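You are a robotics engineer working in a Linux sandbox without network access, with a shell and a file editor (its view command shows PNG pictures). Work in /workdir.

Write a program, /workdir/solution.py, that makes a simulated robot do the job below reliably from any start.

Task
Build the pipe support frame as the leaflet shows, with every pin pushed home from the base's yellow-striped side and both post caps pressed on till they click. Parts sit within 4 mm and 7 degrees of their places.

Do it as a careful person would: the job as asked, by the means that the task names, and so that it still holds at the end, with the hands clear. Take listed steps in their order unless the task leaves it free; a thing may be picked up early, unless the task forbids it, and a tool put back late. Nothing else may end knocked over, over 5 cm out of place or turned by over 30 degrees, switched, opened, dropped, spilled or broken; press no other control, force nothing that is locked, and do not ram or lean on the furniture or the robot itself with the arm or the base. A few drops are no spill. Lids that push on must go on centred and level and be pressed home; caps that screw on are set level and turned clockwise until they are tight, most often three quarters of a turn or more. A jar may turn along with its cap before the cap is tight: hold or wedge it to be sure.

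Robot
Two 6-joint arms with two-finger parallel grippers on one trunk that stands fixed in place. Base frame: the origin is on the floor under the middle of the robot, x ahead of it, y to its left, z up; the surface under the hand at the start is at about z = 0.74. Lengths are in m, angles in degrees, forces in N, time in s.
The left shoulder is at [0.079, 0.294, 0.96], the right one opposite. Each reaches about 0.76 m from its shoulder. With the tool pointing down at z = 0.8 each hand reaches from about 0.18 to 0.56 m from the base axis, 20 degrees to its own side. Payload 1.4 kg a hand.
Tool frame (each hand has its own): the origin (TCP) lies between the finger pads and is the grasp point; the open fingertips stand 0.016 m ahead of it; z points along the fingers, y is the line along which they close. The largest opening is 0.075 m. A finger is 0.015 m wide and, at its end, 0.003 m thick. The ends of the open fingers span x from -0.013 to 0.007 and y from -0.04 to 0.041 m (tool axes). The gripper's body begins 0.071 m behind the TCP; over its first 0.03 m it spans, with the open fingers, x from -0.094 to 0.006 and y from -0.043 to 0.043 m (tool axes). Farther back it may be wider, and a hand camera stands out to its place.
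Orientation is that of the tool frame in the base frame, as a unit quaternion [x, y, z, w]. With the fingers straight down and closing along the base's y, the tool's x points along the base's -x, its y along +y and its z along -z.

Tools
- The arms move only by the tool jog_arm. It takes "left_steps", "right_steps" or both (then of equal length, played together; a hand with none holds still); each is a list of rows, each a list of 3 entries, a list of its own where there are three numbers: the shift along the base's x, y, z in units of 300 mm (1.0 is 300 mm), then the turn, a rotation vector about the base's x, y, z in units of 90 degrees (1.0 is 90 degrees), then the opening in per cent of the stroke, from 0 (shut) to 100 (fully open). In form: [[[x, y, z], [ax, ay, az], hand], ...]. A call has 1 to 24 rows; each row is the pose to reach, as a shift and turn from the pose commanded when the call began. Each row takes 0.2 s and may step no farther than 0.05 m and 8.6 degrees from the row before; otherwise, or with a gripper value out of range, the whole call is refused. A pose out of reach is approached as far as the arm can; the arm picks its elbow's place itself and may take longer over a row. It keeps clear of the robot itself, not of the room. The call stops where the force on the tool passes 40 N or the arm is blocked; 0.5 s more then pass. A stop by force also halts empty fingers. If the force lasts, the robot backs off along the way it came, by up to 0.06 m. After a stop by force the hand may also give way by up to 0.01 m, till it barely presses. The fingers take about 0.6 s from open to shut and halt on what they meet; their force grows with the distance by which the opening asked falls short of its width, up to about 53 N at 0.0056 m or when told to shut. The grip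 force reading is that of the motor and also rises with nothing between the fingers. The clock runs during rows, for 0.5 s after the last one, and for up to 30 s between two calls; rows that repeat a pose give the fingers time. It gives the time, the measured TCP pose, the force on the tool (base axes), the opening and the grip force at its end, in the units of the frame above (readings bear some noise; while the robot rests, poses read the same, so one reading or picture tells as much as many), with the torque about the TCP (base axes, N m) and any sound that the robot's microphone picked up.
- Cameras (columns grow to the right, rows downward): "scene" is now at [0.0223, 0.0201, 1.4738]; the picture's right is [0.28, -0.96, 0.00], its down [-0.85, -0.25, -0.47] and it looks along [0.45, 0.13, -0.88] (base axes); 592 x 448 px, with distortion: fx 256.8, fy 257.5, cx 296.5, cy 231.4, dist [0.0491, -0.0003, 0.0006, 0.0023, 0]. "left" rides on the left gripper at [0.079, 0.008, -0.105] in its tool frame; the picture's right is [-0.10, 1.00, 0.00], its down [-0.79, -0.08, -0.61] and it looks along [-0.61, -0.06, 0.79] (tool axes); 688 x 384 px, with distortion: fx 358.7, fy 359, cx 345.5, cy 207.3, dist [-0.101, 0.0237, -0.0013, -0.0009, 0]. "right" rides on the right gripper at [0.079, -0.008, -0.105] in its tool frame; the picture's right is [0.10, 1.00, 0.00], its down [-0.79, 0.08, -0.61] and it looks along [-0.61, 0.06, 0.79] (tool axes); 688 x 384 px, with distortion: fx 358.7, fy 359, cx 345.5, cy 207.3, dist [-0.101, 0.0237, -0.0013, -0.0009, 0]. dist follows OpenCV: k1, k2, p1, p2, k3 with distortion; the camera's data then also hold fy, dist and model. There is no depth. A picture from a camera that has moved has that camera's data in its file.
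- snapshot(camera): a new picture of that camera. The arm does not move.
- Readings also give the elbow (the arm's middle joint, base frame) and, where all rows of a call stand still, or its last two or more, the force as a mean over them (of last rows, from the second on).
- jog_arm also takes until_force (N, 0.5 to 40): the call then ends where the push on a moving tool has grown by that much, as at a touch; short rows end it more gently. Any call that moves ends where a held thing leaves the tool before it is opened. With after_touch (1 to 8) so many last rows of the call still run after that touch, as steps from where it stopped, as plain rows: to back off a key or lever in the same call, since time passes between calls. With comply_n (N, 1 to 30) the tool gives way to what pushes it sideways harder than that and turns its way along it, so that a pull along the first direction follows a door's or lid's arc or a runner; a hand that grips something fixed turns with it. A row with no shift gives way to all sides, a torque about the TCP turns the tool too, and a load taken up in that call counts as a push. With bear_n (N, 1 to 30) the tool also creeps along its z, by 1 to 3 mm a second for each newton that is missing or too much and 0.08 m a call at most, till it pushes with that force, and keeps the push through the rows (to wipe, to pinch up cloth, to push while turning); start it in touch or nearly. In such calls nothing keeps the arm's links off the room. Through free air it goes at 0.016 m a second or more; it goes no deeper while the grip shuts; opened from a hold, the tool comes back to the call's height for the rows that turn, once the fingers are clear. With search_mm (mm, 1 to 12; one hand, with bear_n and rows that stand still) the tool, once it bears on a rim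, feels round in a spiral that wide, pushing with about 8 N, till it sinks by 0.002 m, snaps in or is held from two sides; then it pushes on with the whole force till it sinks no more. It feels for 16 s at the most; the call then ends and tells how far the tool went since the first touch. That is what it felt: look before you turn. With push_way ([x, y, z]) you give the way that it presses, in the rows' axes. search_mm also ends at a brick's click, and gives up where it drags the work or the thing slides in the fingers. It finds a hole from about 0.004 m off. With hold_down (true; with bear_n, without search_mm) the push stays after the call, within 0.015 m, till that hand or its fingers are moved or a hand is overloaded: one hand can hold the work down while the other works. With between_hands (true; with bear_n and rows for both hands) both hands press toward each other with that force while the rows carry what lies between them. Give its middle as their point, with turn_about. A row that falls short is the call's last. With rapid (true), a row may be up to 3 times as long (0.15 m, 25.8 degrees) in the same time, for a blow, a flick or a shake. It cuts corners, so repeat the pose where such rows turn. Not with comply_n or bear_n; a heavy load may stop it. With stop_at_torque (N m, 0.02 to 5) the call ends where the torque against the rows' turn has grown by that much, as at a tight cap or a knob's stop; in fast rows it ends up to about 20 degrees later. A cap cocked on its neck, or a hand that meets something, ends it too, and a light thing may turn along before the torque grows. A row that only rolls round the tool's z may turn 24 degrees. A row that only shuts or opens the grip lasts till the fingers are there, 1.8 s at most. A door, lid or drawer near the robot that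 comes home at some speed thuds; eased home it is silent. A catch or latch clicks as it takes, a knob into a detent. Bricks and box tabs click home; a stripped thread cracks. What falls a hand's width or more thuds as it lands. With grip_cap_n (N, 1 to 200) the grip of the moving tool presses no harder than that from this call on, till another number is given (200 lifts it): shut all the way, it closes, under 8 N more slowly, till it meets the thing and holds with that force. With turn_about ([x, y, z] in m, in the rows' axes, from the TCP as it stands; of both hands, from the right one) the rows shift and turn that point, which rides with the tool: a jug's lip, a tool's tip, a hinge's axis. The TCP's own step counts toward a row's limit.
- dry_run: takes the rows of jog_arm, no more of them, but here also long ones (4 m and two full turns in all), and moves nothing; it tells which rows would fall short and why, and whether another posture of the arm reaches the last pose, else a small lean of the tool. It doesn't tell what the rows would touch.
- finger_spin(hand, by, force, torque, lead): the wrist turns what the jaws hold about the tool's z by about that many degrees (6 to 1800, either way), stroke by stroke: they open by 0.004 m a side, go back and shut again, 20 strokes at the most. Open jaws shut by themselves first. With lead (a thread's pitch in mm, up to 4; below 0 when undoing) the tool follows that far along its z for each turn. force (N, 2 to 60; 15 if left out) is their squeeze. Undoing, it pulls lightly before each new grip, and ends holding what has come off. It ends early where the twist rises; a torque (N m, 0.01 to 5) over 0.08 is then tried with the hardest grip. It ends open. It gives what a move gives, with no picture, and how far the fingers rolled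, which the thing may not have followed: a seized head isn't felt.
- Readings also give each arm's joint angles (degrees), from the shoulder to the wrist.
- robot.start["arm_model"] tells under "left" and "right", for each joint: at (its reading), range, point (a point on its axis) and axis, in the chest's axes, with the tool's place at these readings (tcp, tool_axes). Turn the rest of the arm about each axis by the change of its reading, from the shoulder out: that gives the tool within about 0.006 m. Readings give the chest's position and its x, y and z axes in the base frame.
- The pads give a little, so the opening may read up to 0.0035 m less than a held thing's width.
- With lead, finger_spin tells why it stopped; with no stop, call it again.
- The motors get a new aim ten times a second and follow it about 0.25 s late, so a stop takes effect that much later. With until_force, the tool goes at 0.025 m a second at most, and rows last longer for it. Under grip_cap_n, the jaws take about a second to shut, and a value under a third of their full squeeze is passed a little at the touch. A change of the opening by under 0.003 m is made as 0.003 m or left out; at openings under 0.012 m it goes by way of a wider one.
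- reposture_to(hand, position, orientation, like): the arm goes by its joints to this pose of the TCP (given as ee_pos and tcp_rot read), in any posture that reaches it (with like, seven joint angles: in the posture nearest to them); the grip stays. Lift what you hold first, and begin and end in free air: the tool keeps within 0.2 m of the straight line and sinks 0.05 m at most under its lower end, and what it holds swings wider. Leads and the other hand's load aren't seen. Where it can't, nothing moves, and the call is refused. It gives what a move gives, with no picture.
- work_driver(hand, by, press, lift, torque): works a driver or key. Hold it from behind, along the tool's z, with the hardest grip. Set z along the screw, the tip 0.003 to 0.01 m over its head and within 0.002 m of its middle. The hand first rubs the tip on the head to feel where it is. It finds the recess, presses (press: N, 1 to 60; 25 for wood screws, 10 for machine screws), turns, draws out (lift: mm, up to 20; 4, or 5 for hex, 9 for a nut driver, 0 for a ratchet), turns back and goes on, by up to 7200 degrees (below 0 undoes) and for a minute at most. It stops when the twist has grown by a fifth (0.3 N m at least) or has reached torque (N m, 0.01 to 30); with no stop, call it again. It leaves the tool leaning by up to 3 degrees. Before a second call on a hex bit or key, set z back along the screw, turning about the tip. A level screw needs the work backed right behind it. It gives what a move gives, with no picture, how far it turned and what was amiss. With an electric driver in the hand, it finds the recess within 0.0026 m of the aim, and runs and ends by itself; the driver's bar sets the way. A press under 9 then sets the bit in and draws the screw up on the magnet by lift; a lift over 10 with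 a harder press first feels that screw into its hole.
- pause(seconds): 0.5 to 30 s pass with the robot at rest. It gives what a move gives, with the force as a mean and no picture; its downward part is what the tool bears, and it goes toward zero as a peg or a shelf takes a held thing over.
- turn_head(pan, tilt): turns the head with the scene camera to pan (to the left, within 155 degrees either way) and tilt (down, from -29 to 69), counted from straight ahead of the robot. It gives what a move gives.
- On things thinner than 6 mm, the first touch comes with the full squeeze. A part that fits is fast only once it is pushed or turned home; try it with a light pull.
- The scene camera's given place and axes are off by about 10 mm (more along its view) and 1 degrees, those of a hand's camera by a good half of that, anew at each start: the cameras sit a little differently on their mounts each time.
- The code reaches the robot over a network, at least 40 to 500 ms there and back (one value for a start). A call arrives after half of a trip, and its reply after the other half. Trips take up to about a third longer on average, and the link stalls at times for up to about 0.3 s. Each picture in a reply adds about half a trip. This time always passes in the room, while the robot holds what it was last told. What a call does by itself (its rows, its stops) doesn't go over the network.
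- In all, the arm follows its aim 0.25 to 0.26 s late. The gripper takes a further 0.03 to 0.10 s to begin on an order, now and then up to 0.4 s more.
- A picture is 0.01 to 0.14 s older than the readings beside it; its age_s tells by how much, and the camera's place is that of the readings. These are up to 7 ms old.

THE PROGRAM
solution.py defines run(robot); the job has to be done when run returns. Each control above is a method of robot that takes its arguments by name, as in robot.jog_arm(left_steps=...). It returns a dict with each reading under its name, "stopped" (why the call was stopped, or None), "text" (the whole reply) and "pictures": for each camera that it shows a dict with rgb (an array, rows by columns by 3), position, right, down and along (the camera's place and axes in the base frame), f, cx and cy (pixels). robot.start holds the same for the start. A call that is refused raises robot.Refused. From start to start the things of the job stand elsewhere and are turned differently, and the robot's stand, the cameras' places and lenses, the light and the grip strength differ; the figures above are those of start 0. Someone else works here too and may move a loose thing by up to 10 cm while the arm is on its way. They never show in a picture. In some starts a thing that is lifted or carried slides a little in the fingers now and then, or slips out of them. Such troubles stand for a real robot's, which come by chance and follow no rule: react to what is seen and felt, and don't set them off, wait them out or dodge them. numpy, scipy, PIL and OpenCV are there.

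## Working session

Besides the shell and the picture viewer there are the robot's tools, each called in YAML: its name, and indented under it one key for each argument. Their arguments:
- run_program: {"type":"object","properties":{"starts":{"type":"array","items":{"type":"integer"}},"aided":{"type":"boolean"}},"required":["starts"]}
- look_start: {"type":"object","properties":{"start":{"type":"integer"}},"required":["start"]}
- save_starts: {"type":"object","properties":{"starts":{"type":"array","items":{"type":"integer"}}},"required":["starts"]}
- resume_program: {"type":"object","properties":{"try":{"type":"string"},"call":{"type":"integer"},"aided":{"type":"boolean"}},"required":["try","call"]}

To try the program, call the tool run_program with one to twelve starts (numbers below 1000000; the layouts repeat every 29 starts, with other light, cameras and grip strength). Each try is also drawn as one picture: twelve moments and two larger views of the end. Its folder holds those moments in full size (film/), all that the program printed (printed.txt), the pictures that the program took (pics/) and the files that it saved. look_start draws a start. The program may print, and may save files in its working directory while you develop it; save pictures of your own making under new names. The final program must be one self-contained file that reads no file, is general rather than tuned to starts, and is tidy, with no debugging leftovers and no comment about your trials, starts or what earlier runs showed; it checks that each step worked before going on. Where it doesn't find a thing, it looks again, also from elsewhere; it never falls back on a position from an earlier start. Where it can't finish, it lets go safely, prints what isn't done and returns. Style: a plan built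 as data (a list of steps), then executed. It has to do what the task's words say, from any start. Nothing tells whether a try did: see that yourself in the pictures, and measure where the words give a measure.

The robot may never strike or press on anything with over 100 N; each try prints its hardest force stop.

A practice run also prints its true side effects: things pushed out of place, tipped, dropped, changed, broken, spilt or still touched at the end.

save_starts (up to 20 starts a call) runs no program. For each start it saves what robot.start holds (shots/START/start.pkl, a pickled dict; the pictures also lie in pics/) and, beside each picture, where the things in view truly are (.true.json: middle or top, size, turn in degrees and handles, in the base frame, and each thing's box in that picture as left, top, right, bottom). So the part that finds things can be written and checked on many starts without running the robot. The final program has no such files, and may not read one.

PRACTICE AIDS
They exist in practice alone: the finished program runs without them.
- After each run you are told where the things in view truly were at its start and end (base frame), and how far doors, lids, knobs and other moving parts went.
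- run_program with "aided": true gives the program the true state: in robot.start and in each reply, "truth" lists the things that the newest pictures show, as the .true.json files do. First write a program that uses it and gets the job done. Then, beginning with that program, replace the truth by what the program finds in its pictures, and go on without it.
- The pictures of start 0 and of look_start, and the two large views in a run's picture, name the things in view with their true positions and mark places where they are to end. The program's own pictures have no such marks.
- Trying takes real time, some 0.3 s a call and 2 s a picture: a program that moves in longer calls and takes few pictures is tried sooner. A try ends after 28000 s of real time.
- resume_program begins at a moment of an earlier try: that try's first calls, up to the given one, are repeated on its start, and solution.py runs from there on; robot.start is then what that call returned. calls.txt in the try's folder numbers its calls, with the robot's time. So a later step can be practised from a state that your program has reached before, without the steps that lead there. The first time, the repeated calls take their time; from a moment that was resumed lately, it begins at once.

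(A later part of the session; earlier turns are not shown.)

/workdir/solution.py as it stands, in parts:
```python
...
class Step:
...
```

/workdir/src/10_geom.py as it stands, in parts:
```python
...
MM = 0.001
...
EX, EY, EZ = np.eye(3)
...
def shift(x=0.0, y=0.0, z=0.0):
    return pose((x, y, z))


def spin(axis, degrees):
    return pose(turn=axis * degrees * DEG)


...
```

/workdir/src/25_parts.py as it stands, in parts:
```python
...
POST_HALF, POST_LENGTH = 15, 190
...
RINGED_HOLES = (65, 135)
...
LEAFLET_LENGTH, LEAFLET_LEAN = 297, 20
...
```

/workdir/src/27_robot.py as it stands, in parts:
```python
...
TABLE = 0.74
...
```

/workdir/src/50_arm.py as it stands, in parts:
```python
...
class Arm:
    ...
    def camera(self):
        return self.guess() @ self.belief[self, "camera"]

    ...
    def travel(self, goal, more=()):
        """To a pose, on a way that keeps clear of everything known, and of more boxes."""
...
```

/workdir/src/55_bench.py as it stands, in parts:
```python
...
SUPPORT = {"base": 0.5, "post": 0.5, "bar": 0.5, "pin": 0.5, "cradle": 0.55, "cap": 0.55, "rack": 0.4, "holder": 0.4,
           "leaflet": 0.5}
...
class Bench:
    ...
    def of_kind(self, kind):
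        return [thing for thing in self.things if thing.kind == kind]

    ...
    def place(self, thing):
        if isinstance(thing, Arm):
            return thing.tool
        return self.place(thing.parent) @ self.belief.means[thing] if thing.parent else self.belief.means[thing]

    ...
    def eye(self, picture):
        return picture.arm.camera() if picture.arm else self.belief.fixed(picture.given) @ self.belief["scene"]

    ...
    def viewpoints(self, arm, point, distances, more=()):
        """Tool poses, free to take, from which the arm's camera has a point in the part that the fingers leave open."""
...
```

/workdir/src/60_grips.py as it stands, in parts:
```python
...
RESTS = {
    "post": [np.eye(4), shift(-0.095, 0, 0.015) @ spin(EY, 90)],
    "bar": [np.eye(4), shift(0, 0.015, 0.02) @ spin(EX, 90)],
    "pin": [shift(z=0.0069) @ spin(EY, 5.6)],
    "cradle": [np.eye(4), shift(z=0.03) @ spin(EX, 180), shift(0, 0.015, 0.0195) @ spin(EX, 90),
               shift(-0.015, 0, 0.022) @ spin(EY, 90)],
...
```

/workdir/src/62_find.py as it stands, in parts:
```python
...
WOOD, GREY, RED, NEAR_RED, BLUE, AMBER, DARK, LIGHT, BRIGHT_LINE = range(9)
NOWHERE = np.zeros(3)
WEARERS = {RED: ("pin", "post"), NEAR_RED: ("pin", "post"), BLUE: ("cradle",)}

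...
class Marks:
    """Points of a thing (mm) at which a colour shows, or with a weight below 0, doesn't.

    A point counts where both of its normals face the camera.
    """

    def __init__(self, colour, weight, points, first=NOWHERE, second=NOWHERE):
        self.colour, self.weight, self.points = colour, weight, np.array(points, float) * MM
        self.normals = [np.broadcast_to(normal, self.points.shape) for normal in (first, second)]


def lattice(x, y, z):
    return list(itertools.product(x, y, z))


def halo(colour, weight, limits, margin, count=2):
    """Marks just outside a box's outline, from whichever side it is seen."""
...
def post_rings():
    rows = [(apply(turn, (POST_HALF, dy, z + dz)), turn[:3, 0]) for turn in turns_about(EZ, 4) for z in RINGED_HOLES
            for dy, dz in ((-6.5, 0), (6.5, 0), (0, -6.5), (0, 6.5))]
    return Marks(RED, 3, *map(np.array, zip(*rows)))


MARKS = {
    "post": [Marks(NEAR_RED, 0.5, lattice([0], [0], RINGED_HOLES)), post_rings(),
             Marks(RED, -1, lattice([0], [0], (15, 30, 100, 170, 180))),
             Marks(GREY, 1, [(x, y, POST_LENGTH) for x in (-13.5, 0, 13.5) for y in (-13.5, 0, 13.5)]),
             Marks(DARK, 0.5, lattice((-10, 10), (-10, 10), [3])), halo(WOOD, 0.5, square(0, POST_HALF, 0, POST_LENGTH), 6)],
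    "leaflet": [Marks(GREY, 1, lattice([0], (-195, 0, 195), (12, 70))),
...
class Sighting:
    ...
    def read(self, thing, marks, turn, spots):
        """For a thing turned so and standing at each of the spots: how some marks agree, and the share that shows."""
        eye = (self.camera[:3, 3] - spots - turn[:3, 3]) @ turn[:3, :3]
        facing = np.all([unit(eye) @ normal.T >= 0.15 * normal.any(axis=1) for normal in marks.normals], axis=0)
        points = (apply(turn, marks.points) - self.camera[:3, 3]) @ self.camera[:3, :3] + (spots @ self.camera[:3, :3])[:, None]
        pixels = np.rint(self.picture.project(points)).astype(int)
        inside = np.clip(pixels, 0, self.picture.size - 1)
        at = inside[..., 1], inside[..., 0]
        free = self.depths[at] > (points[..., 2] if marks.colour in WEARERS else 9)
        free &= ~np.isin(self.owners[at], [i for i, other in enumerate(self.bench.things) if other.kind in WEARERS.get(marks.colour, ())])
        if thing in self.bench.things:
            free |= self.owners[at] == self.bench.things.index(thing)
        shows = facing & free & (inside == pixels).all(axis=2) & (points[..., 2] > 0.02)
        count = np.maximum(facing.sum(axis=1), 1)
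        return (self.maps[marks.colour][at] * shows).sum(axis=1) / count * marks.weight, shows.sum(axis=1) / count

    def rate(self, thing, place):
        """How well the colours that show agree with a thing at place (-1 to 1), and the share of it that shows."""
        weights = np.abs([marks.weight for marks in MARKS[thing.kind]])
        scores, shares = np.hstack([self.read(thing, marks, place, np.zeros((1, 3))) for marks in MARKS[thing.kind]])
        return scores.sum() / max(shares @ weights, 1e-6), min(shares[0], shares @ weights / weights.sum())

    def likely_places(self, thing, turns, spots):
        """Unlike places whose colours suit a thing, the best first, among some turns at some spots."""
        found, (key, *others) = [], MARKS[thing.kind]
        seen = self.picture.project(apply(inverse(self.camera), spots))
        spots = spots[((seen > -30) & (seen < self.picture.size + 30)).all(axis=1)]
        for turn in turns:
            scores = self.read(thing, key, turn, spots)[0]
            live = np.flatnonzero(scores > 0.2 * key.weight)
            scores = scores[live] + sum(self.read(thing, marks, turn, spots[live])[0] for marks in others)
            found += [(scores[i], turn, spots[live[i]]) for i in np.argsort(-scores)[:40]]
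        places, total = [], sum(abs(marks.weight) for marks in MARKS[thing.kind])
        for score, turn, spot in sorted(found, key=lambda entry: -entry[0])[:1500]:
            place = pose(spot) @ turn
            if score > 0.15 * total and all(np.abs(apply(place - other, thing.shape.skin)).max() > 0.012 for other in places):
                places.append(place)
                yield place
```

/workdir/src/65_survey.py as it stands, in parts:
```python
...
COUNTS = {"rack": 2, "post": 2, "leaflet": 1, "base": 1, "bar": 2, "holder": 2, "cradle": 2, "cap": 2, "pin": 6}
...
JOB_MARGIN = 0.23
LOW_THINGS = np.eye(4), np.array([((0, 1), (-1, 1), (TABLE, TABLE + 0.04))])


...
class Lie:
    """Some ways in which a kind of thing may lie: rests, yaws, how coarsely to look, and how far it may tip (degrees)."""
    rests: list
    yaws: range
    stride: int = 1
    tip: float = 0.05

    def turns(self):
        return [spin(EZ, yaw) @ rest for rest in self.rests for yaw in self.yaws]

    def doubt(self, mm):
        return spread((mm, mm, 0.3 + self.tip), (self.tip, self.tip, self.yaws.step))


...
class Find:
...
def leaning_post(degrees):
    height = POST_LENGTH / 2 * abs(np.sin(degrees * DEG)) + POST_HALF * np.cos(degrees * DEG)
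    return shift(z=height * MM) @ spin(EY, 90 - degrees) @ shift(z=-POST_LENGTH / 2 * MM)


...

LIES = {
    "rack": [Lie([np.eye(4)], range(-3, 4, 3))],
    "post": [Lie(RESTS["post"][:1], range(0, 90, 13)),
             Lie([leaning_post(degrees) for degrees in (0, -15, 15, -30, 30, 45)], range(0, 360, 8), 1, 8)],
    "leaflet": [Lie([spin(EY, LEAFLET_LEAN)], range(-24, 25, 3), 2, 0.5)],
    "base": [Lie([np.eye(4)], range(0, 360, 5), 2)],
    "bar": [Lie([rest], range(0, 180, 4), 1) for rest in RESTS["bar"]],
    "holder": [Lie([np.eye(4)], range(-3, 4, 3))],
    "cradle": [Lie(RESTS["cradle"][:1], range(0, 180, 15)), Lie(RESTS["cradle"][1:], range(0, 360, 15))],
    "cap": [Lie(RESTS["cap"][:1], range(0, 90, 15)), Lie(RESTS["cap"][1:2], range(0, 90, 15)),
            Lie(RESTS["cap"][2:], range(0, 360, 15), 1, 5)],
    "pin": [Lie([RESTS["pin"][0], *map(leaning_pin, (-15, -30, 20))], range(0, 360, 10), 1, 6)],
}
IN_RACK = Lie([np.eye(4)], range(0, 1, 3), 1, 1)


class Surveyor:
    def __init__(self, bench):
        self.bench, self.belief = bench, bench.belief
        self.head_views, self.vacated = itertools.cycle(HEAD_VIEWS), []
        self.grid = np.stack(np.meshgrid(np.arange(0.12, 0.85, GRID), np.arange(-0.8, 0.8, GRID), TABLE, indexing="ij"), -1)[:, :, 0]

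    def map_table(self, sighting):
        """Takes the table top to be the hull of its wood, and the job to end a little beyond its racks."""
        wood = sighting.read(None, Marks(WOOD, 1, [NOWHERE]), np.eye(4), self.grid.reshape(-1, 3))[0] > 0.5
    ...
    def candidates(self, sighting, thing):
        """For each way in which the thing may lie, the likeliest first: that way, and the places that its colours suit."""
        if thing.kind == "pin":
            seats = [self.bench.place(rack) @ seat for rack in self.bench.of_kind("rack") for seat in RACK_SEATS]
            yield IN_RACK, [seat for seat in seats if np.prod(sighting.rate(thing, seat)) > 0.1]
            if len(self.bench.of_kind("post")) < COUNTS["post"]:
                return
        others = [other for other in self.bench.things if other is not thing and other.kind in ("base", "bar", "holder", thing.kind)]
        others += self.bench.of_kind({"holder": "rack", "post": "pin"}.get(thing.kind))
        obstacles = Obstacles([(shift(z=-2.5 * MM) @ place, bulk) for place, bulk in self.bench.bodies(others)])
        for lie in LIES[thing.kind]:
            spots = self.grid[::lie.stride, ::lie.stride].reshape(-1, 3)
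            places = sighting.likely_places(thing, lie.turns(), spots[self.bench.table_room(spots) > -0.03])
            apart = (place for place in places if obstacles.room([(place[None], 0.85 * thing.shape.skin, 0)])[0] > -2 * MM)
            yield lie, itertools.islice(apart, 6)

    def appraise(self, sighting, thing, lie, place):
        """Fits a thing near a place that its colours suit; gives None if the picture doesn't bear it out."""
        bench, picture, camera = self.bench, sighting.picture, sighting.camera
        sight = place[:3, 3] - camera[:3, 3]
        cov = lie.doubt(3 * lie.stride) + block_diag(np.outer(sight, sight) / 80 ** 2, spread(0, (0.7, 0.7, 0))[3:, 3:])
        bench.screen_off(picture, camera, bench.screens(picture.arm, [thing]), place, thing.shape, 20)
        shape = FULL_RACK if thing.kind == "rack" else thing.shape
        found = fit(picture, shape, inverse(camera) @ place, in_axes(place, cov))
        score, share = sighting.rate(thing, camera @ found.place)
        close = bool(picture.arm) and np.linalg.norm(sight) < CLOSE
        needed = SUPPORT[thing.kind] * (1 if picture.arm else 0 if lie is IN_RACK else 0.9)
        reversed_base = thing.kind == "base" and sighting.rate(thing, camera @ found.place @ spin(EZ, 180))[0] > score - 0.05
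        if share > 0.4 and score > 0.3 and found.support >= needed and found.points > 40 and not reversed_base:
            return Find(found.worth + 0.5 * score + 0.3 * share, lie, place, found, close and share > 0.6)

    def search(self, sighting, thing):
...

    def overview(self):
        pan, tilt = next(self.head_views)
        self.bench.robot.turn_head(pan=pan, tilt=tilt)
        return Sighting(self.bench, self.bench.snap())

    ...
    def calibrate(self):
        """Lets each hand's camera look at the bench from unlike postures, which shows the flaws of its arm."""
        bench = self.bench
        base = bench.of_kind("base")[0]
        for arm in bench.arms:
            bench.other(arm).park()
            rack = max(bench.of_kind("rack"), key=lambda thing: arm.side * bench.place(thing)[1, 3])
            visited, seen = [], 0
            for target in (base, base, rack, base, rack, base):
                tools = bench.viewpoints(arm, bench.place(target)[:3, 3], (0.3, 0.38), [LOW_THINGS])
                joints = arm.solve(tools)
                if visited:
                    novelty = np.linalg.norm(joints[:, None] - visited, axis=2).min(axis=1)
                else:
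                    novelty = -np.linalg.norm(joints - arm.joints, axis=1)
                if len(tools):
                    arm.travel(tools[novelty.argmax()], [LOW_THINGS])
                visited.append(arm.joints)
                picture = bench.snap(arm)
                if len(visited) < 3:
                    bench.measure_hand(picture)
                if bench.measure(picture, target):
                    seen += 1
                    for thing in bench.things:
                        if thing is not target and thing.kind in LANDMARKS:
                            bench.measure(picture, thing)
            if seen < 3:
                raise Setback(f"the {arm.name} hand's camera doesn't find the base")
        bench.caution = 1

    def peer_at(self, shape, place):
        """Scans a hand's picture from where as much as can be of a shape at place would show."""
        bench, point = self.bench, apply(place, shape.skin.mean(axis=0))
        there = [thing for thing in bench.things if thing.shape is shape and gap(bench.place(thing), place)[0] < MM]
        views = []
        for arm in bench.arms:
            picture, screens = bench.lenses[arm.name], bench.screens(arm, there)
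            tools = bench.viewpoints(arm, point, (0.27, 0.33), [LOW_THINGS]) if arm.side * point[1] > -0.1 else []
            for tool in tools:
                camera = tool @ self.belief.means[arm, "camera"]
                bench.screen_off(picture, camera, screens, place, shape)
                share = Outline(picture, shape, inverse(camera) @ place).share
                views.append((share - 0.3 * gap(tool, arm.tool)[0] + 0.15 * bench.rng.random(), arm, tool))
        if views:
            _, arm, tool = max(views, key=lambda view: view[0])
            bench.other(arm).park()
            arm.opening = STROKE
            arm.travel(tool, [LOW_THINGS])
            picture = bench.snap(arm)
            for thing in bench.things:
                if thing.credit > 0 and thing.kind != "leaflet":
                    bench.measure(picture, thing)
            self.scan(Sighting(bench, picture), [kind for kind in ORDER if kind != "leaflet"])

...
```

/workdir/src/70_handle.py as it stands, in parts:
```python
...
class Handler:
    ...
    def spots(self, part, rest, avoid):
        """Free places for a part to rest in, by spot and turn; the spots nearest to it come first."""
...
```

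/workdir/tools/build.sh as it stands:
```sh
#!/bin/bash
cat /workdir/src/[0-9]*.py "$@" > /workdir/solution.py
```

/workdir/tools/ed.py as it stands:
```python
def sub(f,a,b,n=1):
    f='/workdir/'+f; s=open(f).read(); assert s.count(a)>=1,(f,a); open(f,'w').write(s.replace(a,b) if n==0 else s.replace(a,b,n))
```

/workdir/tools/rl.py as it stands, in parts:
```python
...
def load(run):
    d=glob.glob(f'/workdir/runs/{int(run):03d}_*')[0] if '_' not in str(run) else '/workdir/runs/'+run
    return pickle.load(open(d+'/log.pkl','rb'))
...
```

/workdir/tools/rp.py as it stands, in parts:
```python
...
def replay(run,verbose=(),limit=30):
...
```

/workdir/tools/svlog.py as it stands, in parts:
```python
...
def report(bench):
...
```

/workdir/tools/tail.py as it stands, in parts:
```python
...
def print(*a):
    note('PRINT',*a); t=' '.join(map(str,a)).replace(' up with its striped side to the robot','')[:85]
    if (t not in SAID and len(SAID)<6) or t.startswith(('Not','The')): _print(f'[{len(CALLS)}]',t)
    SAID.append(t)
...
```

View /workdir/view/a.png

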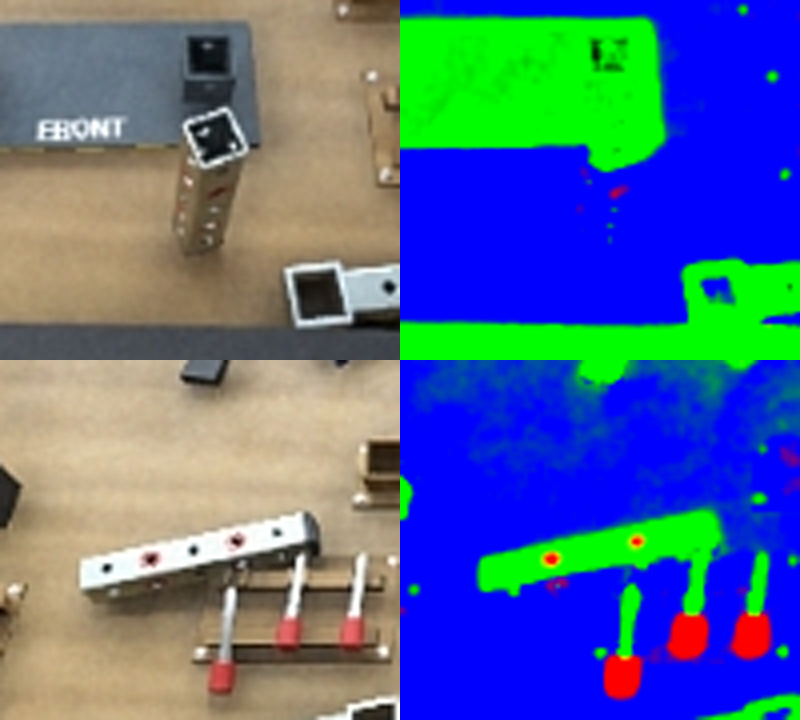

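```bash
cd /workdir; cat > /tmp/e.py <<'EOF'
from ed import sub
F='src/62_find.py'; S='src/65_survey.py'
sub(F,'BLUE: ("cradle",)}','BLUE: ("cradle",),\n           BRIGHT_LINE: ("pin", "post", "bar", "holder", "leaflet")}')
sub(F,'''    A point counts where both of its normals face the camera.
''','''    A point counts where both of its normals face the camera, the more squarely the longer they are than 1.
''') if 0 else None
sub(F,'''    def __init__(self, colour, weight, points, first=NOWHERE, second=NOWHERE):
        self.colour, self.weight, self.points = colour, weight, np.array(points, float) * MM
''','''    def __init__(self, colour, weight, points, first=NOWHERE, second=NOWHERE, slant=0.15):
        self.colour, self.weight, self.points, self.slant = colour, weight, np.array(points, float) * MM, slant
''')
sub(F,'A point counts where both of its normals face the camera.','A point counts where both of its normals face the camera, with a cosine of `slant` at least.')
sub(F,'>= 0.15 * normal.any','>= marks.slant * normal.any')
sub(F,'return Marks(RED, 3, *map(np.array, zip(*rows)))','return Marks(RED, 3, *map(np.array, zip(*rows)), slant=0.4)')
sub(F,'''    "post": [Marks(NEAR_RED, 0.5, lattice([0], [0], RINGED_HOLES)), post_rings(),
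''','''    "post": [Marks(NEAR_RED, 0.5, lattice([0], [0], RINGED_HOLES)),
             Marks(BRIGHT_LINE, 1, [(x, y, POST_LENGTH) for x in (-14, 0, 14) for y in (-14, 0, 14) if x or y], EZ, slant=0.8),
             Marks(DARK, 0.5, lattice((-4, 4), (-4, 4), [POST_LENGTH]), EZ, slant=0.8), post_rings(),
''')
sub(F,'''             Marks(DARK, 0.5, lattice((-10, 10), (-10, 10), [3])), halo(WOOD''','''             Marks(DARK, -0.5, lattice((-10, 10), (-10, 10), [POST_LENGTH - 3]), -EZ, slant=-0.6),
             Marks(DARK, 0.5, lattice((-10, 10), (-10, 10), [3])), halo(WOOD''')
sub(F,'''    def likely_places(self, thing, turns, spots):
        """Unlike places whose colours suit a thing, the best first, among some turns at some spots."""
        found, (key, *others) = [], MARKS[thing.kind]
''','''    def likely_places(self, thing, lie, spots):
        """Unlike places whose colours suit a thing, the best first, among a lie's turns at some spots."""
        found, key = [], MARKS[thing.kind][lie.key]
        others = [marks for marks in MARKS[thing.kind] if marks is not key]
''')
sub(F,'for turn in turns:\n            scores','for turn in lie.turns():\n            scores')
sub(S,'''    """Some ways in which a kind of thing may lie: rests, yaws, how coarsely to look, and how far it may tip (degrees)."""
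    rests: list
    yaws: range
    stride: int = 1
    tip: float = 0.05
''','''    """Some ways in which a kind of thing may lie."""
    rests: list
    yaws: range
    stride: int = 1     # how coarsely to look
    tip: float = 0.05   # how far it may tip, in degrees
    key: int = 0        # which of its marks have to show
''')
sub(S,'''[Lie(RESTS["post"][:1], range(0, 90, 13)),
''','''[Lie(RESTS["post"][:1], range(0, 90, 13)), Lie(RESTS["post"][:1], range(0, 90, 13), key=1),
''')
sub(S,'lie.turns(), spots[','lie, spots[')
sub(S,'''            yield lie, itertools.islice(apart, 6)
''','''            ends = END_FOR_END if thing.kind == "post" and lie.tip > 1 else END_FOR_END[:1]
            yield lie, (place @ end for place in itertools.islice(apart, 6) for end in ends)
''')
sub(S,'LOW_THINGS = np.eye(4), np.array([((0, 1), (-1, 1), (TABLE, TABLE + 0.04))])\n','END_FOR_END = np.eye(4), shift(z=sum(RINGED_HOLES) * MM) @ spin(EX, 180)\n')
sub(S,'''    def overview(self):''','''    def unknown(self):
        """The layer over the table in which things may stand unseen, and distances to look from."""
        tall = len(self.bench.of_kind("post")) < COUNTS["post"]
        layer = np.array([((0, 1), (-1, 1), (TABLE, TABLE + (POST_LENGTH * MM if tall else 0.04)))])
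        return [(np.eye(4), layer)], np.array((0.36, 0.43) if tall else (0.27, 0.33))

    def overview(self):''')
sub(S,'''                tools = bench.viewpoints(arm, bench.place(target)[:3, 3], (0.3, 0.38), [LOW_THINGS])
''','''                layer, distances = self.unknown()
                tools = bench.viewpoints(arm, bench.place(target)[:3, 3], distances + 0.04, layer)
''')
sub(S,'arm.travel(tools[novelty.argmax()], [LOW_THINGS])','arm.travel(tools[novelty.argmax()], layer)')
sub(S,'''        views = []
''','''        views, (layer, distances) = [], self.unknown()
''')
sub(S,'(0.27, 0.33), [LOW_THINGS])','distances, layer)')
sub(S,'arm.travel(tool, [LOW_THINGS])','arm.travel(tool, layer)')
sub(S,'''        needed = SUPPORT[thing.kind] * (1 if picture.arm else 0 if lie is IN_RACK else 0.9)
''','''        needed = 0 if lie is IN_RACK and not picture.arm else NEEDED[thing.kind] + 0.1 * (lie.rests is not LIES[thing.kind][0].rests and thing.kind in ("bar", "cap"))
''')
EOF
tools/py /tmp/e.py; grep -n LOW_THINGS src/*
```

```text
(no output)
```

```bash
cd /workdir; cat > /tmp/e.py <<'EOF'
from ed import sub
import re
S='src/65_survey.py'
s=open(S).read()
a=s.index('LIES = {'); b=s.index('class Surveyor')
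s=s[:a]+'''LIES = {
    "rack": [Lie([np.eye(4)], range(-3, 4, 3), 0.4)],
    "post": [Lie(RESTS["post"][:1], range(0, 90, 13), 0.5), Lie(RESTS["post"][:1], range(0, 90, 13), 0.55, key=1),
             Lie([leaning_post(degrees) for degrees in (0, -15, 15, -30, 30, 45)], range(0, 360, 8), 0.58, tip=8)],
    "leaflet": [Lie([spin(EY, LEAFLET_LEAN)], range(-24, 25, 3), 0.5, stride=2, tip=0.5)],
    "base": [Lie([np.eye(4)], range(0, 360, 5), 0.55, stride=2)],
    "bar": [Lie(RESTS["bar"][:1], range(0, 180, 4), 0.62), Lie(RESTS["bar"][1:], range(0, 180, 4), 0.66)],
    "holder": [Lie([np.eye(4)], range(-3, 4, 3), 0.4)],
    "cradle": [Lie(RESTS["cradle"][:1], range(0, 180, 15), 0.55), Lie(RESTS["cradle"][1:], range(0, 360, 15), 0.55)],
    "cap": [Lie(RESTS["cap"][:1], range(0, 90, 15), 0.65), Lie(RESTS["cap"][1:2], range(0, 90, 15), 0.65),
            Lie(RESTS["cap"][2:], range(0, 360, 15), 0.75, tip=5)],
    "pin": [Lie([RESTS["pin"][0], *map(leaning_pin, (-15, -30, 20))], range(0, 360, 10), 0.55, tip=6)],
}
IN_RACK = Lie([np.eye(4)], range(0, 1, 3), 0.5, tip=1)


'''+s[b:]
s=re.sub(r'        needed = 0 if lie is IN_RACK.*\n','        needed = lie.support * (1 if picture.arm else 0 if lie is IN_RACK else 0.9)\n',s)
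s=s.replace('''    stride: int = 1 ''','''    support: float      # the share of its edges that has to show
    stride: int = 1 ''')
open(S,'w').write(s)
EOF
tools/py /tmp/e.py; cat > /tmp/sc.py <<'EOF'
from rp import *
for run in sys.argv[1].split(','): 
    import io,contextlib
    b=io.StringIO()
    with contextlib.redirect_stdout(b): replay(run,limit=0)
    l=b.getvalue().split('\n')
    print(run,[x for x in l[0].split('; ') if any(w in x for w in('MISS','FALSE',':')) or ('post' in x and 't0/0' not in x)],l[1][:12])
EOF
(tools/py /tmp/sc.py 016_start63,015_start68,014_start39,016_start102,014_start29,014_start31,014_start36,014_start38,016_start66 > /tmp/o1.txt 2>&1 &  tools/py /tmp/sc.py 015_start73,016_start61,016_start70,016_start64,014_start40,014_start43,013_start30,013_start33,012_start42 > /tmp/o2.txt 2>&1; wait); cat /tmp/o1.txt /tmp/o2.txt | cut -c1-250
```

```text
[1] 016_start63 []    end 15s s
[1] 015_start68 ['post d11 y38 t120/59', 'MISS cap [0.59, 0.42, 0.75]', 'cap:1']    end 3
[1] 014_start39 ['014_start39 scene survey [-4.  7. -0.] 1 pics post d15 y39 t119/59']   
[1] 016_start102 ['FALSE post [0.19, 0.12, 0.84]', 'FALSE bar [0.39, 0.31, 0.76]', 'MISS 
[1] 014_start29 []    end 29s s
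[1] 014_start31 []    end 19s s
[1] 015_start73 ['015_start73 scene survey [ 2. -2. -0.] 1 pics FALSE post [0.18, -0.12, 
[1] 016_start61 []    end 21s s
[1] 016_start70 []    end 22s s
[1] 016_start64 []    end 19s s
[1] 014_start40 []    end 13s s
[1] 014_start43 []    end 12s s
```

```bash
cd /workdir; cat > /tmp/v.py <<'EOF'
import pickle,numpy as np,sys
for run in sys.argv[1].split(','):
    A=[a for a in pickle.load(open(f'/tmp/app_{run}.pkl','rb')) if a['kind']=='post' and a['lie']>0 and a['col']>.25 and a['sup']>.45 and a['share']>.3]
    for a in sorted(A,key=lambda a:-(a['sup']-.004*a['sur']+.5*a['col']+.3*a['share']))[:4]:
            P=a['place']; print(a['pic'],a['lie'],P[:3,3].round(3),P[:3,2].round(2),'d',round(a['d'],3),'n',a['n'],*[f'{k} {a[k]:.2f}' for k in('sup','sur','col','share')])
    print()
EOF
tools/py /tmp/v.py 016_start63,016_start102,015_start73,015_start68,014_start39; tail -3 /tmp/o1.txt | cut -c1-200;  tail -3 /tmp/o2.txt | cut -c1-200
```

```text
1 1 [0.183 0.113 0.737] [-0.01  0.02  1.  ] d 0.289 n 159 sup 0.63 sur 4.19 col 0.70 share 0.45
1 1 [0.182 0.113 0.737] [-0.01  0.01  1.  ] d 0.289 n 158 sup 0.64 sur 4.41 col 0.58 share 0.45
1 1 [ 0.175 -0.122  0.734] [0.   0.01 1.  ] d 0.485 n 147 sup 0.58 sur 1.64 col 0.69 share 0.42
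1 1 [ 0.176 -0.122  0.734] [0.   0.01 1.  ] d 0.484 n 147 sup 0.58 sur 1.00 col 0.64 share 0.42

1 2 [0.413 0.235 0.746] [-0.27  0.96  0.06] d 0.018 n 227 sup 0.85 sur 18.74 col 0.65 share 0.76
1 2 [0.405 0.232 0.746] [-0.27  0.96  0.05] d 0.015 n 228 sup 0.85 sur 1.76 col 0.41 share 0.82
1 2 [0.355 0.425 0.751] [ 0.26 -0.96 -0.03] d 0.024 n 235 sup 0.83 sur 0.77 col 0.35 share 0.82
1 2 [0.354 0.424 0.753] [ 0.26 -0.96 -0.05] d 0.024 n 251 sup 0.83 sur 0.56 col 0.33 share 0.82

1 2 [0.737 0.172 0.855] [-0.86  0.15 -0.5 ] d 0.025 n 228 sup 0.83 sur 6.38 col 0.77 share 0.74
1 2 [0.738 0.172 0.855] [-0.86  0.15 -0.49] d 0.025 n 229 sup 0.82 sur 6.36 col 0.77 share 0.74
1 2 [0.736 0.173 0.856] [-0.86  0.14 -0.49] d 0.024 n 230 sup 0.82 sur 11.83 col 0.78 share 0.74
1 2 [0.74  0.168 0.852] [-0.85  0.15 -0.5 ] d 0.026 n 286 sup 0.80 sur 0.88 col 0.73 share 0.71

1 2 [0.721 0.162 0.859] [-0.86  0.15 -0.48] d 0.016 n 231 sup 0.83 sur 6.74 col 0.81 share 0.74
1 2 [0.558 0.19  0.752] [ 0.82 -0.17  0.54] d 0.008 n 288 sup 0.83 sur 3.03 col 0.83 share 0.62
1 2 [0.723 0.162 0.857] [-0.86  0.16 -0.49] d 0.014 n 231 sup 0.83 sur 11.49 col 0.80 share 0.74
1 2 [0.559 0.19  0.751] [ 0.82 -0.17  0.55] d 0.008 n 286 sup 0.83 sur 1.07 col 0.78 share 0.62

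[1] 016_start102 ['FALSE post [0.19, 0.12, 0.84]', 'FALSE bar [0.39, 0.31, 0.76]', 'MISS 
[1] 014_start29 []    end 29s s
[1] 014_start31 []    end 19s s
[1] 016_start64 []    end 19s s
[1] 014_start40 []    end 13s s
[1] 014_start43 []    end 12s s
```

```bash
cd /workdir; cat > /tmp/e.py <<'EOF'
from ed import sub
F='src/62_find.py'; S='src/65_survey.py'
sub(F,'''        found, key = [], MARKS[thing.kind][lie.key]
        others = [marks for marks in MARKS[thing.kind] if marks is not key]
''','''        found, (key, *others) = [], MARKS[thing.kind]
''')
sub(S,'    key: int = 0        # which of its marks have to show\n','')
sub(S,' Lie(RESTS["post"][:1], range(0, 90, 13), 0.55, key=1),','')
sub(S,'END_FOR_END = np.eye(4), shift(z=sum(RINGED_HOLES) * MM) @ spin(EX, 180)\n','')
sub(S,'''    tip: float = 0.05   # how far it may tip, in degrees
''','''    tip: float = 0.05   # how far it may tip, in degrees
    twins: tuple = ()   # turns after which it looks much the same, but isn't
''')
sub(S,'range(0, 360, 8), 0.58, tip=8)],','range(0, 360, 8), 0.58, tip=8,\n                 twins=[shift(z=sum(RINGED_HOLES) * MM) @ spin(EX, 180)])],')
sub(S,'range(0, 360, 5), 0.55, stride=2)','range(0, 360, 5), 0.55, stride=2, twins=[spin(EZ, 180)])')
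sub(S,'''            ends = END_FOR_END if thing.kind == "post" and lie.tip > 1 else END_FOR_END[:1]
            yield lie, (place @ end for place in itertools.islice(apart, 6) for end in ends)
''','''            yield lie, (place @ twin for place in itertools.islice(apart, 6) for twin in (np.eye(4), *lie.twins))
''')
sub(S,'''        reversed_base = thing.kind == "base" and sighting.rate(thing, camera @ found.place @ spin(EZ, 180))[0] > score - 0.05
        if share > 0.4 and score > 0.3 and found.support >= needed and found.points > 40 and not reversed_base:
            return Find(found.worth + 0.5 * score + 0.3 * share, lie, place, found, close and share > 0.6)
''','''        lead = min((score - sighting.rate(thing, camera @ found.place @ twin)[0] for twin in lie.twins), default=1)
        if share > 0.4 and score > 0.3 and found.support >= needed and found.points > 40 and lead > 0:
            return Find(found.worth + 0.5 * score + 0.3 * share, lie, place, found, close and share > 0.6 and lead > 0.08)
''')
EOF
tools/py /tmp/e.py; sed -i 's/^    print(run,/    _print(run,/; s/^from rp import \*/from rp import *\nfrom rp import _print/' /tmp/sc.py
(tools/py /tmp/sc.py 016_start63,015_start68,014_start39,016_start102,014_start36,014_start38,016_start66 > /tmp/o1.txt 2>&1 &  tools/py /tmp/sc.py 015_start73,013_start30,013_start33,012_start42,010_start13,015_start58 > /tmp/o2.txt 2>&1; wait); cat /tmp/o1.txt /tmp/o2.txt | cut -c1-200; grep -n 'class Step' -B3 -A3 src/85_plan.py >/dev/null; tools/build.sh tools/tail.py tools/svlog.py; python3 -m pyflakes solution.py | head
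```

```text
016_start63 []    end 17s s
015_start68 ['post d11 y38 t120/59', 'MISS cap [0.59, 0.42, 0.75]', 'cap:1']    end 32s s
014_start39 ['014_start39 scene survey [-4.  7. -0.] 1 pics post d15 y39 t119/59']    end 20s s
016_start102 ['MISS post [0.38, 0.31, 0.76]', 'MISS pin [0.31, 0.28, 0.76]', 'post:1', 'pin:5']    end 30s s
014_start36 []    end 21s s
014_start38 []    end 14s s
016_start66 ['FALSE holder [0.461, -0.247, 0.74]']    end 27s s
015_start73 ['015_start73 scene survey [ 4. -2. -0.] 1 pics post d17 y-40 t87/90']    end 30s s
013_start30 []    end 22s s
013_start33 ['013_start33 scene survey [-1. -0.  0.] 1 pics holder:1']    end 20s s
012_start42 []    end 12s s
010_start13 []    end 14s s
015_start58 []    end 21s s
python3.13: No module named pyflakes
```

```bash
cd /workdir; cat > tools/svrep.py <<'EOF'
_plan=make_plan
def make_plan(b,s):
    p=_plan(b,s); return p[:3]+[Step('report',lambda:report(b.bench))]+p[3:]
EOF
cat > tools/dv <<'EOF'
#!/bin/bash
cd /workdir; tools/build.sh tools/tail.py tools/svlog.py tools/svrep.py "$@"; tools/py -c "compile(open('solution.py').read(),'s','exec')"
EOF
chmod +x tools/dv; tools/dv
```

```text
(no output)
```

run_program:
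  starts: [87,94,96,98]
  aided: true

```text
start 87: the program ran to its end; ended at 45 s after 8 calls; force stops 0; side effects: none; picture: runs/017_start87/film.png
truly, at the start (base frame, m): frame base middle [0.395, 0.111, 0.768], turned -85.0 degrees; frame post middle [0.61, 0.325, 0.835], turned -10.0 degrees; frame pin middle [0.338, 0.432, 0.763], turned -90.0 degrees; frame pin middle [0.338, 0.38, 0.763], turned -90.0 degrees; frame pin middle [0.338, 0.328, 0.763], turned -90.0 degrees; frame crossbar middle [0.22, 0.391, 0.755], turned -92.0 degrees; pipe cradle middle [0.5, 0.008, 0.755], turned -98.0 degrees; frame post middle [0.277, 0.049, 0.835], turned -22.0 degrees; frame pin middle [0.338, -0.168, 0.763], turned -90.0 degrees; frame pin middle [0.338, -0.22, 0.763], turned -90.0 degrees; frame pin middle [0.338, -0.272, 0.763], turned -90.0 degrees; frame crossbar middle [0.192, -0.169, 0.755], turned -87.0 degrees; pipe cradle middle [0.494, -0.285, 0.755], turned 135.0 degrees; post cap middle [0.512, 0.415, 0.751], turned 144.0 degrees; post cap middle [0.291, -0.072, 0.751], turned 92.0 degrees; leaflet middle [0.689, 0.051, 0.873], turned -99.0 degrees
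truly, at the end (base frame, m): frame base middle [0.395, 0.111, 0.768], turned -85.0 degrees; frame post middle [0.61, 0.325, 0.835], turned -10.0 degrees; frame pin middle [0.338, 0.432, 0.763], turned -90.0 degrees; frame pin middle [0.338, 0.38, 0.763], turned -90.0 degrees; frame pin middle [0.338, 0.328, 0.763], turned -90.0 degrees; frame crossbar middle [0.22, 0.391, 0.755], turned -92.0 degrees; pipe cradle middle [0.5, 0.008, 0.755], turned -98.0 degrees; frame post middle [0.277, 0.049, 0.835], turned -22.0 degrees; frame pin middle [0.338, -0.168, 0.763], turned -90.0 degrees; frame pin middle [0.338, -0.22, 0.763], turned -90.0 degrees; frame pin middle [0.338, -0.272, 0.763], turned -90.0 degrees; frame crossbar middle [0.192, -0.169, 0.755], turned -87.0 degrees; pipe cradle middle [0.494, -0.285, 0.755], turned 135.0 degrees; post cap middle [0.512, 0.415, 0.751], turned 144.0 degrees; post cap middle [0.291, -0.072, 0.751], turned 92.0 degrees; lock bolt middle [0.262, 0.644, 0.772], turned -90.0 degrees
[6] find the parts: a leaflet isn't to be seen
ver()
    ~~~~~~~^^
  File "solution.py", line 2692, in recover
    surveyor.look_round()
    ~~~~~~~~~~~~~~~~~~~^^
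  File "solution.py", line 1971, in look_round
    self.look_closer()
    ~~~~~~~~~~~~~~~~^^
  File "solution.py", line 1962, in look_closer
    self.peer_at(thing.shape, bench.place(thing))
    ~~~~~~~~~~~~^^^^^^^^^^^^^^^^^^^^^^^^^^^^^^^^^
  File "solution.py", line 2758, in new
    r=old(self,*a,**k)
  File "solution.py", line 1932, in peer_at
    picture, screens = bench.lenses[arm.name], bench.screens(arm, there)
                       ~~~~~~~~~~~~^^^^^^^^^^
KeyError: 'left'

cpu 49 calls 8

start 94: the program ran to its end; ended at 1258 s after 900 calls; force stops 0; side effects: none; picture: runs/017_start94/film.png
truly, at the start (base frame, m): frame base middle [0.504, 0.014, 0.768], turned 134.0 degrees; frame post middle [0.519, 0.473, 0.835], turned 145.0 degrees; frame pin middle [0.438, 0.332, 0.763], turned -90.0 degrees; frame pin middle [0.438, 0.28, 0.763], turned -90.0 degrees; frame pin middle [0.438, 0.228, 0.763], turned -90.0 degrees; frame crossbar middle [0.286, 0.287, 0.755], turned -92.0 degrees; pipe cradle middle [0.62, 0.376, 0.755], turned 131.0 degrees; frame post middle [0.577, -0.342, 0.835], turned 106.0 degrees; frame pin middle [0.438, -0.268, 0.763], turned -90.0 degrees; frame pin middle [0.438, -0.32, 0.763], turned -90.0 degrees; frame pin middle [0.438, -0.372, 0.763], turned -90.0 degrees; frame crossbar middle [0.405, -0.176, 0.755], turned 179.0 degrees; pipe cradle middle [0.537, -0.431, 0.755], turned 56.0 degrees; post cap middle [0.407, 0.43, 0.751], turned 152.0 degrees; post cap middle [0.594, -0.177, 0.751], turned -49.0 degrees
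truly, at the end (base frame, m): frame base middle [0.453, -0.057, 0.768], turned -82.0 degrees; frame post middle [0.466, -0.156, 0.847], turned 8.0 degrees; frame pin middle [0.353, 0.326, 0.747], turned -1.0 degrees; frame pin middle [0.432, 0.042, 0.816], turned -84.0 degrees; frame pin middle [0.432, 0.042, 0.887], turned -94.0 degrees; frame crossbar middle [0.286, 0.287, 0.755], turned -92.0 degrees; pipe cradle middle [0.62, 0.376, 0.755], turned 131.0 degrees; frame post middle [0.439, 0.042, 0.847], turned 97.0 degrees; frame pin middle [0.459, -0.157, 0.816], turned -82.0 degrees; frame pin middle [0.427, 0.04, 0.782], turned -81.0 degrees; frame pin middle [0.454, -0.157, 0.782], turned -80.0 degrees; frame crossbar middle [0.453, -0.056, 0.836], turned 98.0 degrees; pipe cradle middle [0.453, -0.057, 0.854], turned 98.0 degrees; post cap middle [0.407, 0.43, 0.751], turned 152.0 degrees; post cap middle [0.594, -0.177, 0.751], turned -49.0 degrees; lock bolt middle [0.362, 0.544, 0.772], turned -90.0 degrees
survey [ 4.  5. -1.] 21 pics 
[81] set the base: stopped in row 6 (right hand): the held thing left the tool; the comman
[316] fit the pin at 30 mm in the left post: the left hand finds no free way
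[381] fit the pin at 30 mm in the right post: the right hand finds no free way
[763] fit the pin at 135 mm in the right post: the left hand finds no free way
[900] Not done: fit the pin at 135 mm in the right post; fit the upper crossbar; fit the cr
cpu 145 calls 900

start 96: the program ran to its end; ended at 628 s after 413 calls; force stops 0; side effects: none; picture: runs/017_start96/film.png
truly, at the start (base frame, m): frame base middle [0.349, 0.084, 0.768], turned -15.0 degrees; frame post middle [0.432, 0.416, 0.835], turned -177.0 degrees; frame pin middle [0.338, 0.382, 0.763], turned -90.0 degrees; frame pin middle [0.338, 0.33, 0.763], turned -90.0 degrees; frame pin middle [0.338, 0.278, 0.763], turned -90.0 degrees; frame crossbar middle [0.234, 0.312, 0.755], turned -90.0 degrees; pipe cradle middle [0.492, 0.427, 0.755], turned -114.0 degrees; frame post middle [0.643, -0.368, 0.835], turned 165.0 degrees; frame pin middle [0.338, -0.218, 0.763], turned -90.0 degrees; frame pin middle [0.338, -0.27, 0.763], turned -90.0 degrees; frame pin middle [0.338, -0.322, 0.763], turned -90.0 degrees; frame crossbar middle [0.212, -0.254, 0.755], turned -84.0 degrees; pipe cradle middle [0.451, -0.297, 0.755], turned 18.0 degrees; post cap middle [0.541, 0.246, 0.751], turned 113.0 degrees; post cap middle [0.31, -0.065, 0.751], turned -167.0 degrees; leaflet middle [0.643, -0.01, 0.873], turned -87.0 degrees
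truly, at the end (base frame, m): frame base middle [0.438, 0.064, 0.768], turned -97.0 degrees; frame post middle [0.45, 0.163, 0.847], turned 83.0 degrees; frame pin middle [0.338, 0.382, 0.763], turned -90.0 degrees; frame pin middle [0.338, 0.33, 0.763], turned -90.0 degrees; frame pin middle [0.338, 0.278, 0.763], turned -90.0 degrees; frame crossbar middle [0.242, 0.336, 0.755], turned -90.0 degrees; pipe cradle middle [0.492, 0.427, 0.755], turned -114.0 degrees; frame post middle [0.426, -0.036, 0.847], turned 173.0 degrees; frame pin middle [0.338, -0.218, 0.763], turned -90.0 degrees; frame pin middle [0.338, -0.27, 0.763], turned -90.0 degrees; frame pin middle [0.347, -0.4, 0.747], turned -89.0 degrees; frame crossbar middle [0.212, -0.254, 0.755], turned -84.0 degrees; pipe cradle middle [0.451, -0.297, 0.755], turned 18.0 degrees; post cap middle [0.541, 0.246, 0.751], turned 113.0 degrees; post cap middle [0.31, -0.065, 0.751], turned -167.0 degrees; lock bolt middle [0.262, 0.594, 0.772], turned -90.0 degrees
survey [-7. -2. -0.] 22 pics 
[274] fit the pin at 30 mm in the left post: the right hand finds no free way
[413] Not done: fit the pin at 30 mm in the left post; fit the pin at 30 mm in the right po
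cpu 93 calls 413

start 98: the program ran to its end; ended at 1831 s after 1137 calls; force stops 0; side effects: none; picture: runs/017_start98/film.png
truly, at the start (base frame, m): frame base middle [0.514, 0.089, 0.768], turned 88.0 degrees; frame post middle [0.65, 0.326, 0.835], turned 115.0 degrees; frame pin middle [0.388, 0.382, 0.763], turned -90.0 degrees; frame pin middle [0.388, 0.33, 0.763], turned -90.0 degrees; frame pin middle [0.388, 0.278, 0.763], turned -90.0 degrees; frame crossbar middle [0.288, 0.311, 0.755], turned -91.0 degrees; pipe cradle middle [0.526, 0.358, 0.755], turned 103.0 degrees; frame post middle [0.489, -0.094, 0.835], turned 81.0 degrees; frame pin middle [0.388, -0.218, 0.763], turned -90.0 degrees; frame pin middle [0.388, -0.27, 0.763], turned -90.0 degrees; frame pin middle [0.388, -0.322, 0.763], turned -90.0 degrees; frame crossbar middle [0.286, -0.176, 0.755], turned -100.0 degrees; pipe cradle middle [0.676, -0.333, 0.755], turned 97.0 degrees; post cap middle [0.315, 0.489, 0.751], turned 106.0 degrees; post cap middle [0.427, -0.126, 0.751], turned 171.0 degrees; leaflet middle [0.709, -0.001, 0.873], turned -89.0 degrees
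truly, at the end (base frame, m): frame base middle [0.436, 0.054, 0.768], turned -98.0 degrees; frame post middle [0.45, 0.153, 0.847], turned 81.0 degrees; frame pin middle [0.409, -0.042, 0.782], turned -101.0 degrees; frame pin middle [0.438, 0.154, 0.782], turned -100.0 degrees; frame pin middle [0.442, 0.154, 0.816], turned -97.0 degrees; frame crossbar middle [0.436, 0.055, 0.836], turned 81.0 degrees; pipe cradle middle [0.436, 0.055, 0.854], turned 81.0 degrees; frame post middle [0.421, -0.045, 0.847], turned 81.0 degrees; frame pin middle [0.414, -0.043, 0.816], turned -99.0 degrees; frame pin middle [0.443, 0.154, 0.886], turned -98.0 degrees; frame pin middle [0.413, -0.043, 0.886], turned -100.0 degrees; frame crossbar middle [0.436, 0.054, 0.906], turned -99.0 degrees; pipe cradle middle [0.437, 0.054, 0.924], turned -99.0 degrees; post cap middle [0.45, 0.153, 0.945], turned -98.0 degrees; post cap middle [0.421, -0.045, 0.945], turned 171.0 degrees; lock bolt middle [0.312, 0.594, 0.772], turned -90.0 degrees
survey [-9.  0. -0.] 22 pics pin d6 y-1 t89/90
[343] fit the pin at 30 mm in the right post: the right hand finds no free way
[486] fit the pin at 65 mm in the right post: the right hand finds no free way
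[553] fit the lower crossbar: a bar isn't where it was
[630] fit the cradle on the lower crossbar: something keeps the fingers off a cradle
[699] fit the pin at 135 mm in the left post: the right hand finds no free way
[1137] The frame is built.
cpu 152 calls 1137
```

```bash
cd /workdir; cat tools/n; cat tools/rl.py; cat src/45_space.py; tools/n runs/017_start96 255 276 | cut -c1-170; ls runs/017_start96
```

```text
#!/bin/bash
# tools/n RUNDIR from to [all]
if [ -z "$4" ]; then grep -v "   fit " /workdir/runs/$1/notes.txt; else cat /workdir/runs/$1/notes.txt; fi | awk -F'[][]' -v a=$2 -v b=$3 '($2>=a && $2<=b)' | cut -c1-170
import sys,pickle,glob,numpy as np
sys.path.insert(0,'/workdir/tools')
from dev import *
np.set_printoptions(precision=1,suppress=True,linewidth=200)
def load(run):
    d=glob.glob(f'/workdir/runs/{int(run):03d}_*')[0] if '_' not in str(run) else '/workdir/runs/'+run
    return pickle.load(open(d+'/log.pkl','rb'))
def rd(r,n): return pose(r[n+'_ee_pos'],Rotation.from_quat(r[n+'_tcp_rot']).as_matrix())
import dev
class _U(pickle.Unpickler):
    def persistent_load(s,i):
        if i.startswith('S:'): return SHAPES[i[2:]]
        if i.startswith('C:'): return getattr(dev,i[2:])
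        return (lambda p:np.ones(p.shape[:-1],bool)) if i=='lambda' else None
def state(run,n): return _U(open(f'/workdir/runs/{run}/state_{n}.pkl','rb')).load()
def plan_view(bench,extra=(),pts=(),name='a'):
    S=900; im=np.full((int(.85*S),int(1.5*S),3),255,np.uint8); px=lambda p:np.c_[(.75-p[:,1])*S,(.9-p[:,0])*S].astype(np.int32)
    def dr(bodies,col,t=1):
        for P,bulk in bodies:
            for b in bulk: cv2.polylines(im,[cv2.convexHull(px(apply(P,list(itertools.product(*b)))))],True,col,t)
    dr(extra,(200,200,255)); dr([(np.eye(4),ROOM[:1])]+bench.keep_out,(150,150,150)); dr(bench.bodies(bench.things),(0,0,0),2)
    for p in pts: cv2.circle(im,tuple(px(np.array([p]))[0].tolist()),3,(0,160,0),-1)
    cv2.imwrite(f'/workdir/view/{name}.png',cv2.resize(im,None,fx=.7,fy=.7,interpolation=cv2.INTER_AREA))
def fresh(b):
    for a in b.bench.arms: a.parking=shift(0.16,0.5*a.side,1.0)@tool_turn(60*a.side,10)
    return b


# ---------------------------------------------------------------- keeping clear

FAR = 0.05


class Obstacles:
    """Boxes, given as pairs of a pose and the limits of some boxes in its axes."""

    def __init__(self, bodies):
        bodies = [(np.eye(4), np.zeros((0, 3, 2))), *bodies]
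        self.into = np.concatenate([inverse(place @ shifts(bulk.mean(axis=2))) for place, bulk in bodies])[:, :3]
        self.halves = np.concatenate([np.diff(bulk)[..., 0] / 2 for _, bulk in bodies])

    @staticmethod
    def _depth(local, halves):
        over = np.abs(local) - halves
        return np.sqrt((np.maximum(over, 0) ** 2).sum(axis=-2)) + np.minimum(over.max(axis=-2), 0)

    def room(self, clouds):
        """The least distance (FAR at most) for each posture of some clouds: (frames, points, radius)."""
        least = np.full(len(clouds[0][0]), FAR)
        for frames, points, radius in clouds:
            middle = (points.min(axis=0) + points.max(axis=0)) / 2
            reach = np.linalg.norm(points - middle, axis=1).max() + radius + FAR
            near = self._depth(self.into @ (frames @ np.r_[middle, 1]).T, self.halves[..., None]) < reach
            points = np.vstack([points.T, np.ones(len(points))]).astype(np.float32)
            boxes, postures = np.nonzero(near)
            for first in range(0, len(boxes), 500):
                b, p = boxes[first:first + 500], postures[first:first + 500]
                local = (self.into[b] @ frames[p]).astype(np.float32) @ points
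                depth = self._depth(local, self.halves[b, :, None].astype(np.float32))
                np.minimum.at(least, p, depth.min(axis=1) - radius)
        return least


def joint_line(a, b, pitch):
    """Postures from a to b, both included, between which no part of the arm moves much over pitch."""
    return np.linspace(a, b, 2 + int(np.linalg.norm((b - a) * LEVERS) / pitch))


def way_out(posture, room, rng):
    """A trail of postures that leads from a tight place to where there is more room(postures)."""
    trail, best = [posture], room(posture[None])[0]
    for step in np.geomspace(0.004, 0.02, 12):
        if best > 0.03:
            break
        near = trail[-1] + step * unit(rng.normal(size=(40, 6))) / LEVERS
        rooms = np.where(joint_slack(near) > 1, room(near), -1)
        if rooms.max() > best:
            trail, best = trail + [near[rooms.argmax()]], rooms.max()
    return np.array(trail)


def find_route(start, goal, hints, spare, rng):
    """Corners of a short path in joint angles along which spare(postures) stays positive, or None."""
    if spare(joint_line(start, goal, 0.01)).min() > 0:
        return [goal]
    nodes = np.vstack([hints, start + rng.random((260, 1)) * (goal - start)
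                       + rng.normal(size=(260, 6)) * rng.choice([8, 16, 28], size=(260, 1))])
    nodes = nodes[joint_slack(nodes) > 1]
    nodes = np.vstack([start, goal, nodes[spare(nodes) > 0]])
    lengths = np.linalg.norm((nodes[:, None] - nodes) * LEVERS, axis=2) ** 1.2 + 0.03
    checked = set()
    while len(checked) < 150:
        distance, before = dijkstra(lengths, indices=1, return_predecessors=True)
        if np.isinf(distance[0]):
            return None
        route = [0]
        while route[-1] != 1:
            route.append(before[route[-1]])
        for a, b in zip(route, route[1:]):
            if (a, b) not in checked:
                checked.add((a, b))
                if spare(joint_line(nodes[a], nodes[b], 0.01)).min() <= 0:
                    lengths[a, b] = lengths[b, a] = np.inf
                    break
        else:
            return list(nodes[route[1:]])
    return None
calls.txt
film
film.png
log.pkl
notes.txt
pics
printed.txt
solution.py
state_274.pkl
state_303.pkl
state_336.pkl
state_367.pkl
state_397.pklgrep: /workdir/runs/runs/017_start96/notes.txt: No such file or directory
```

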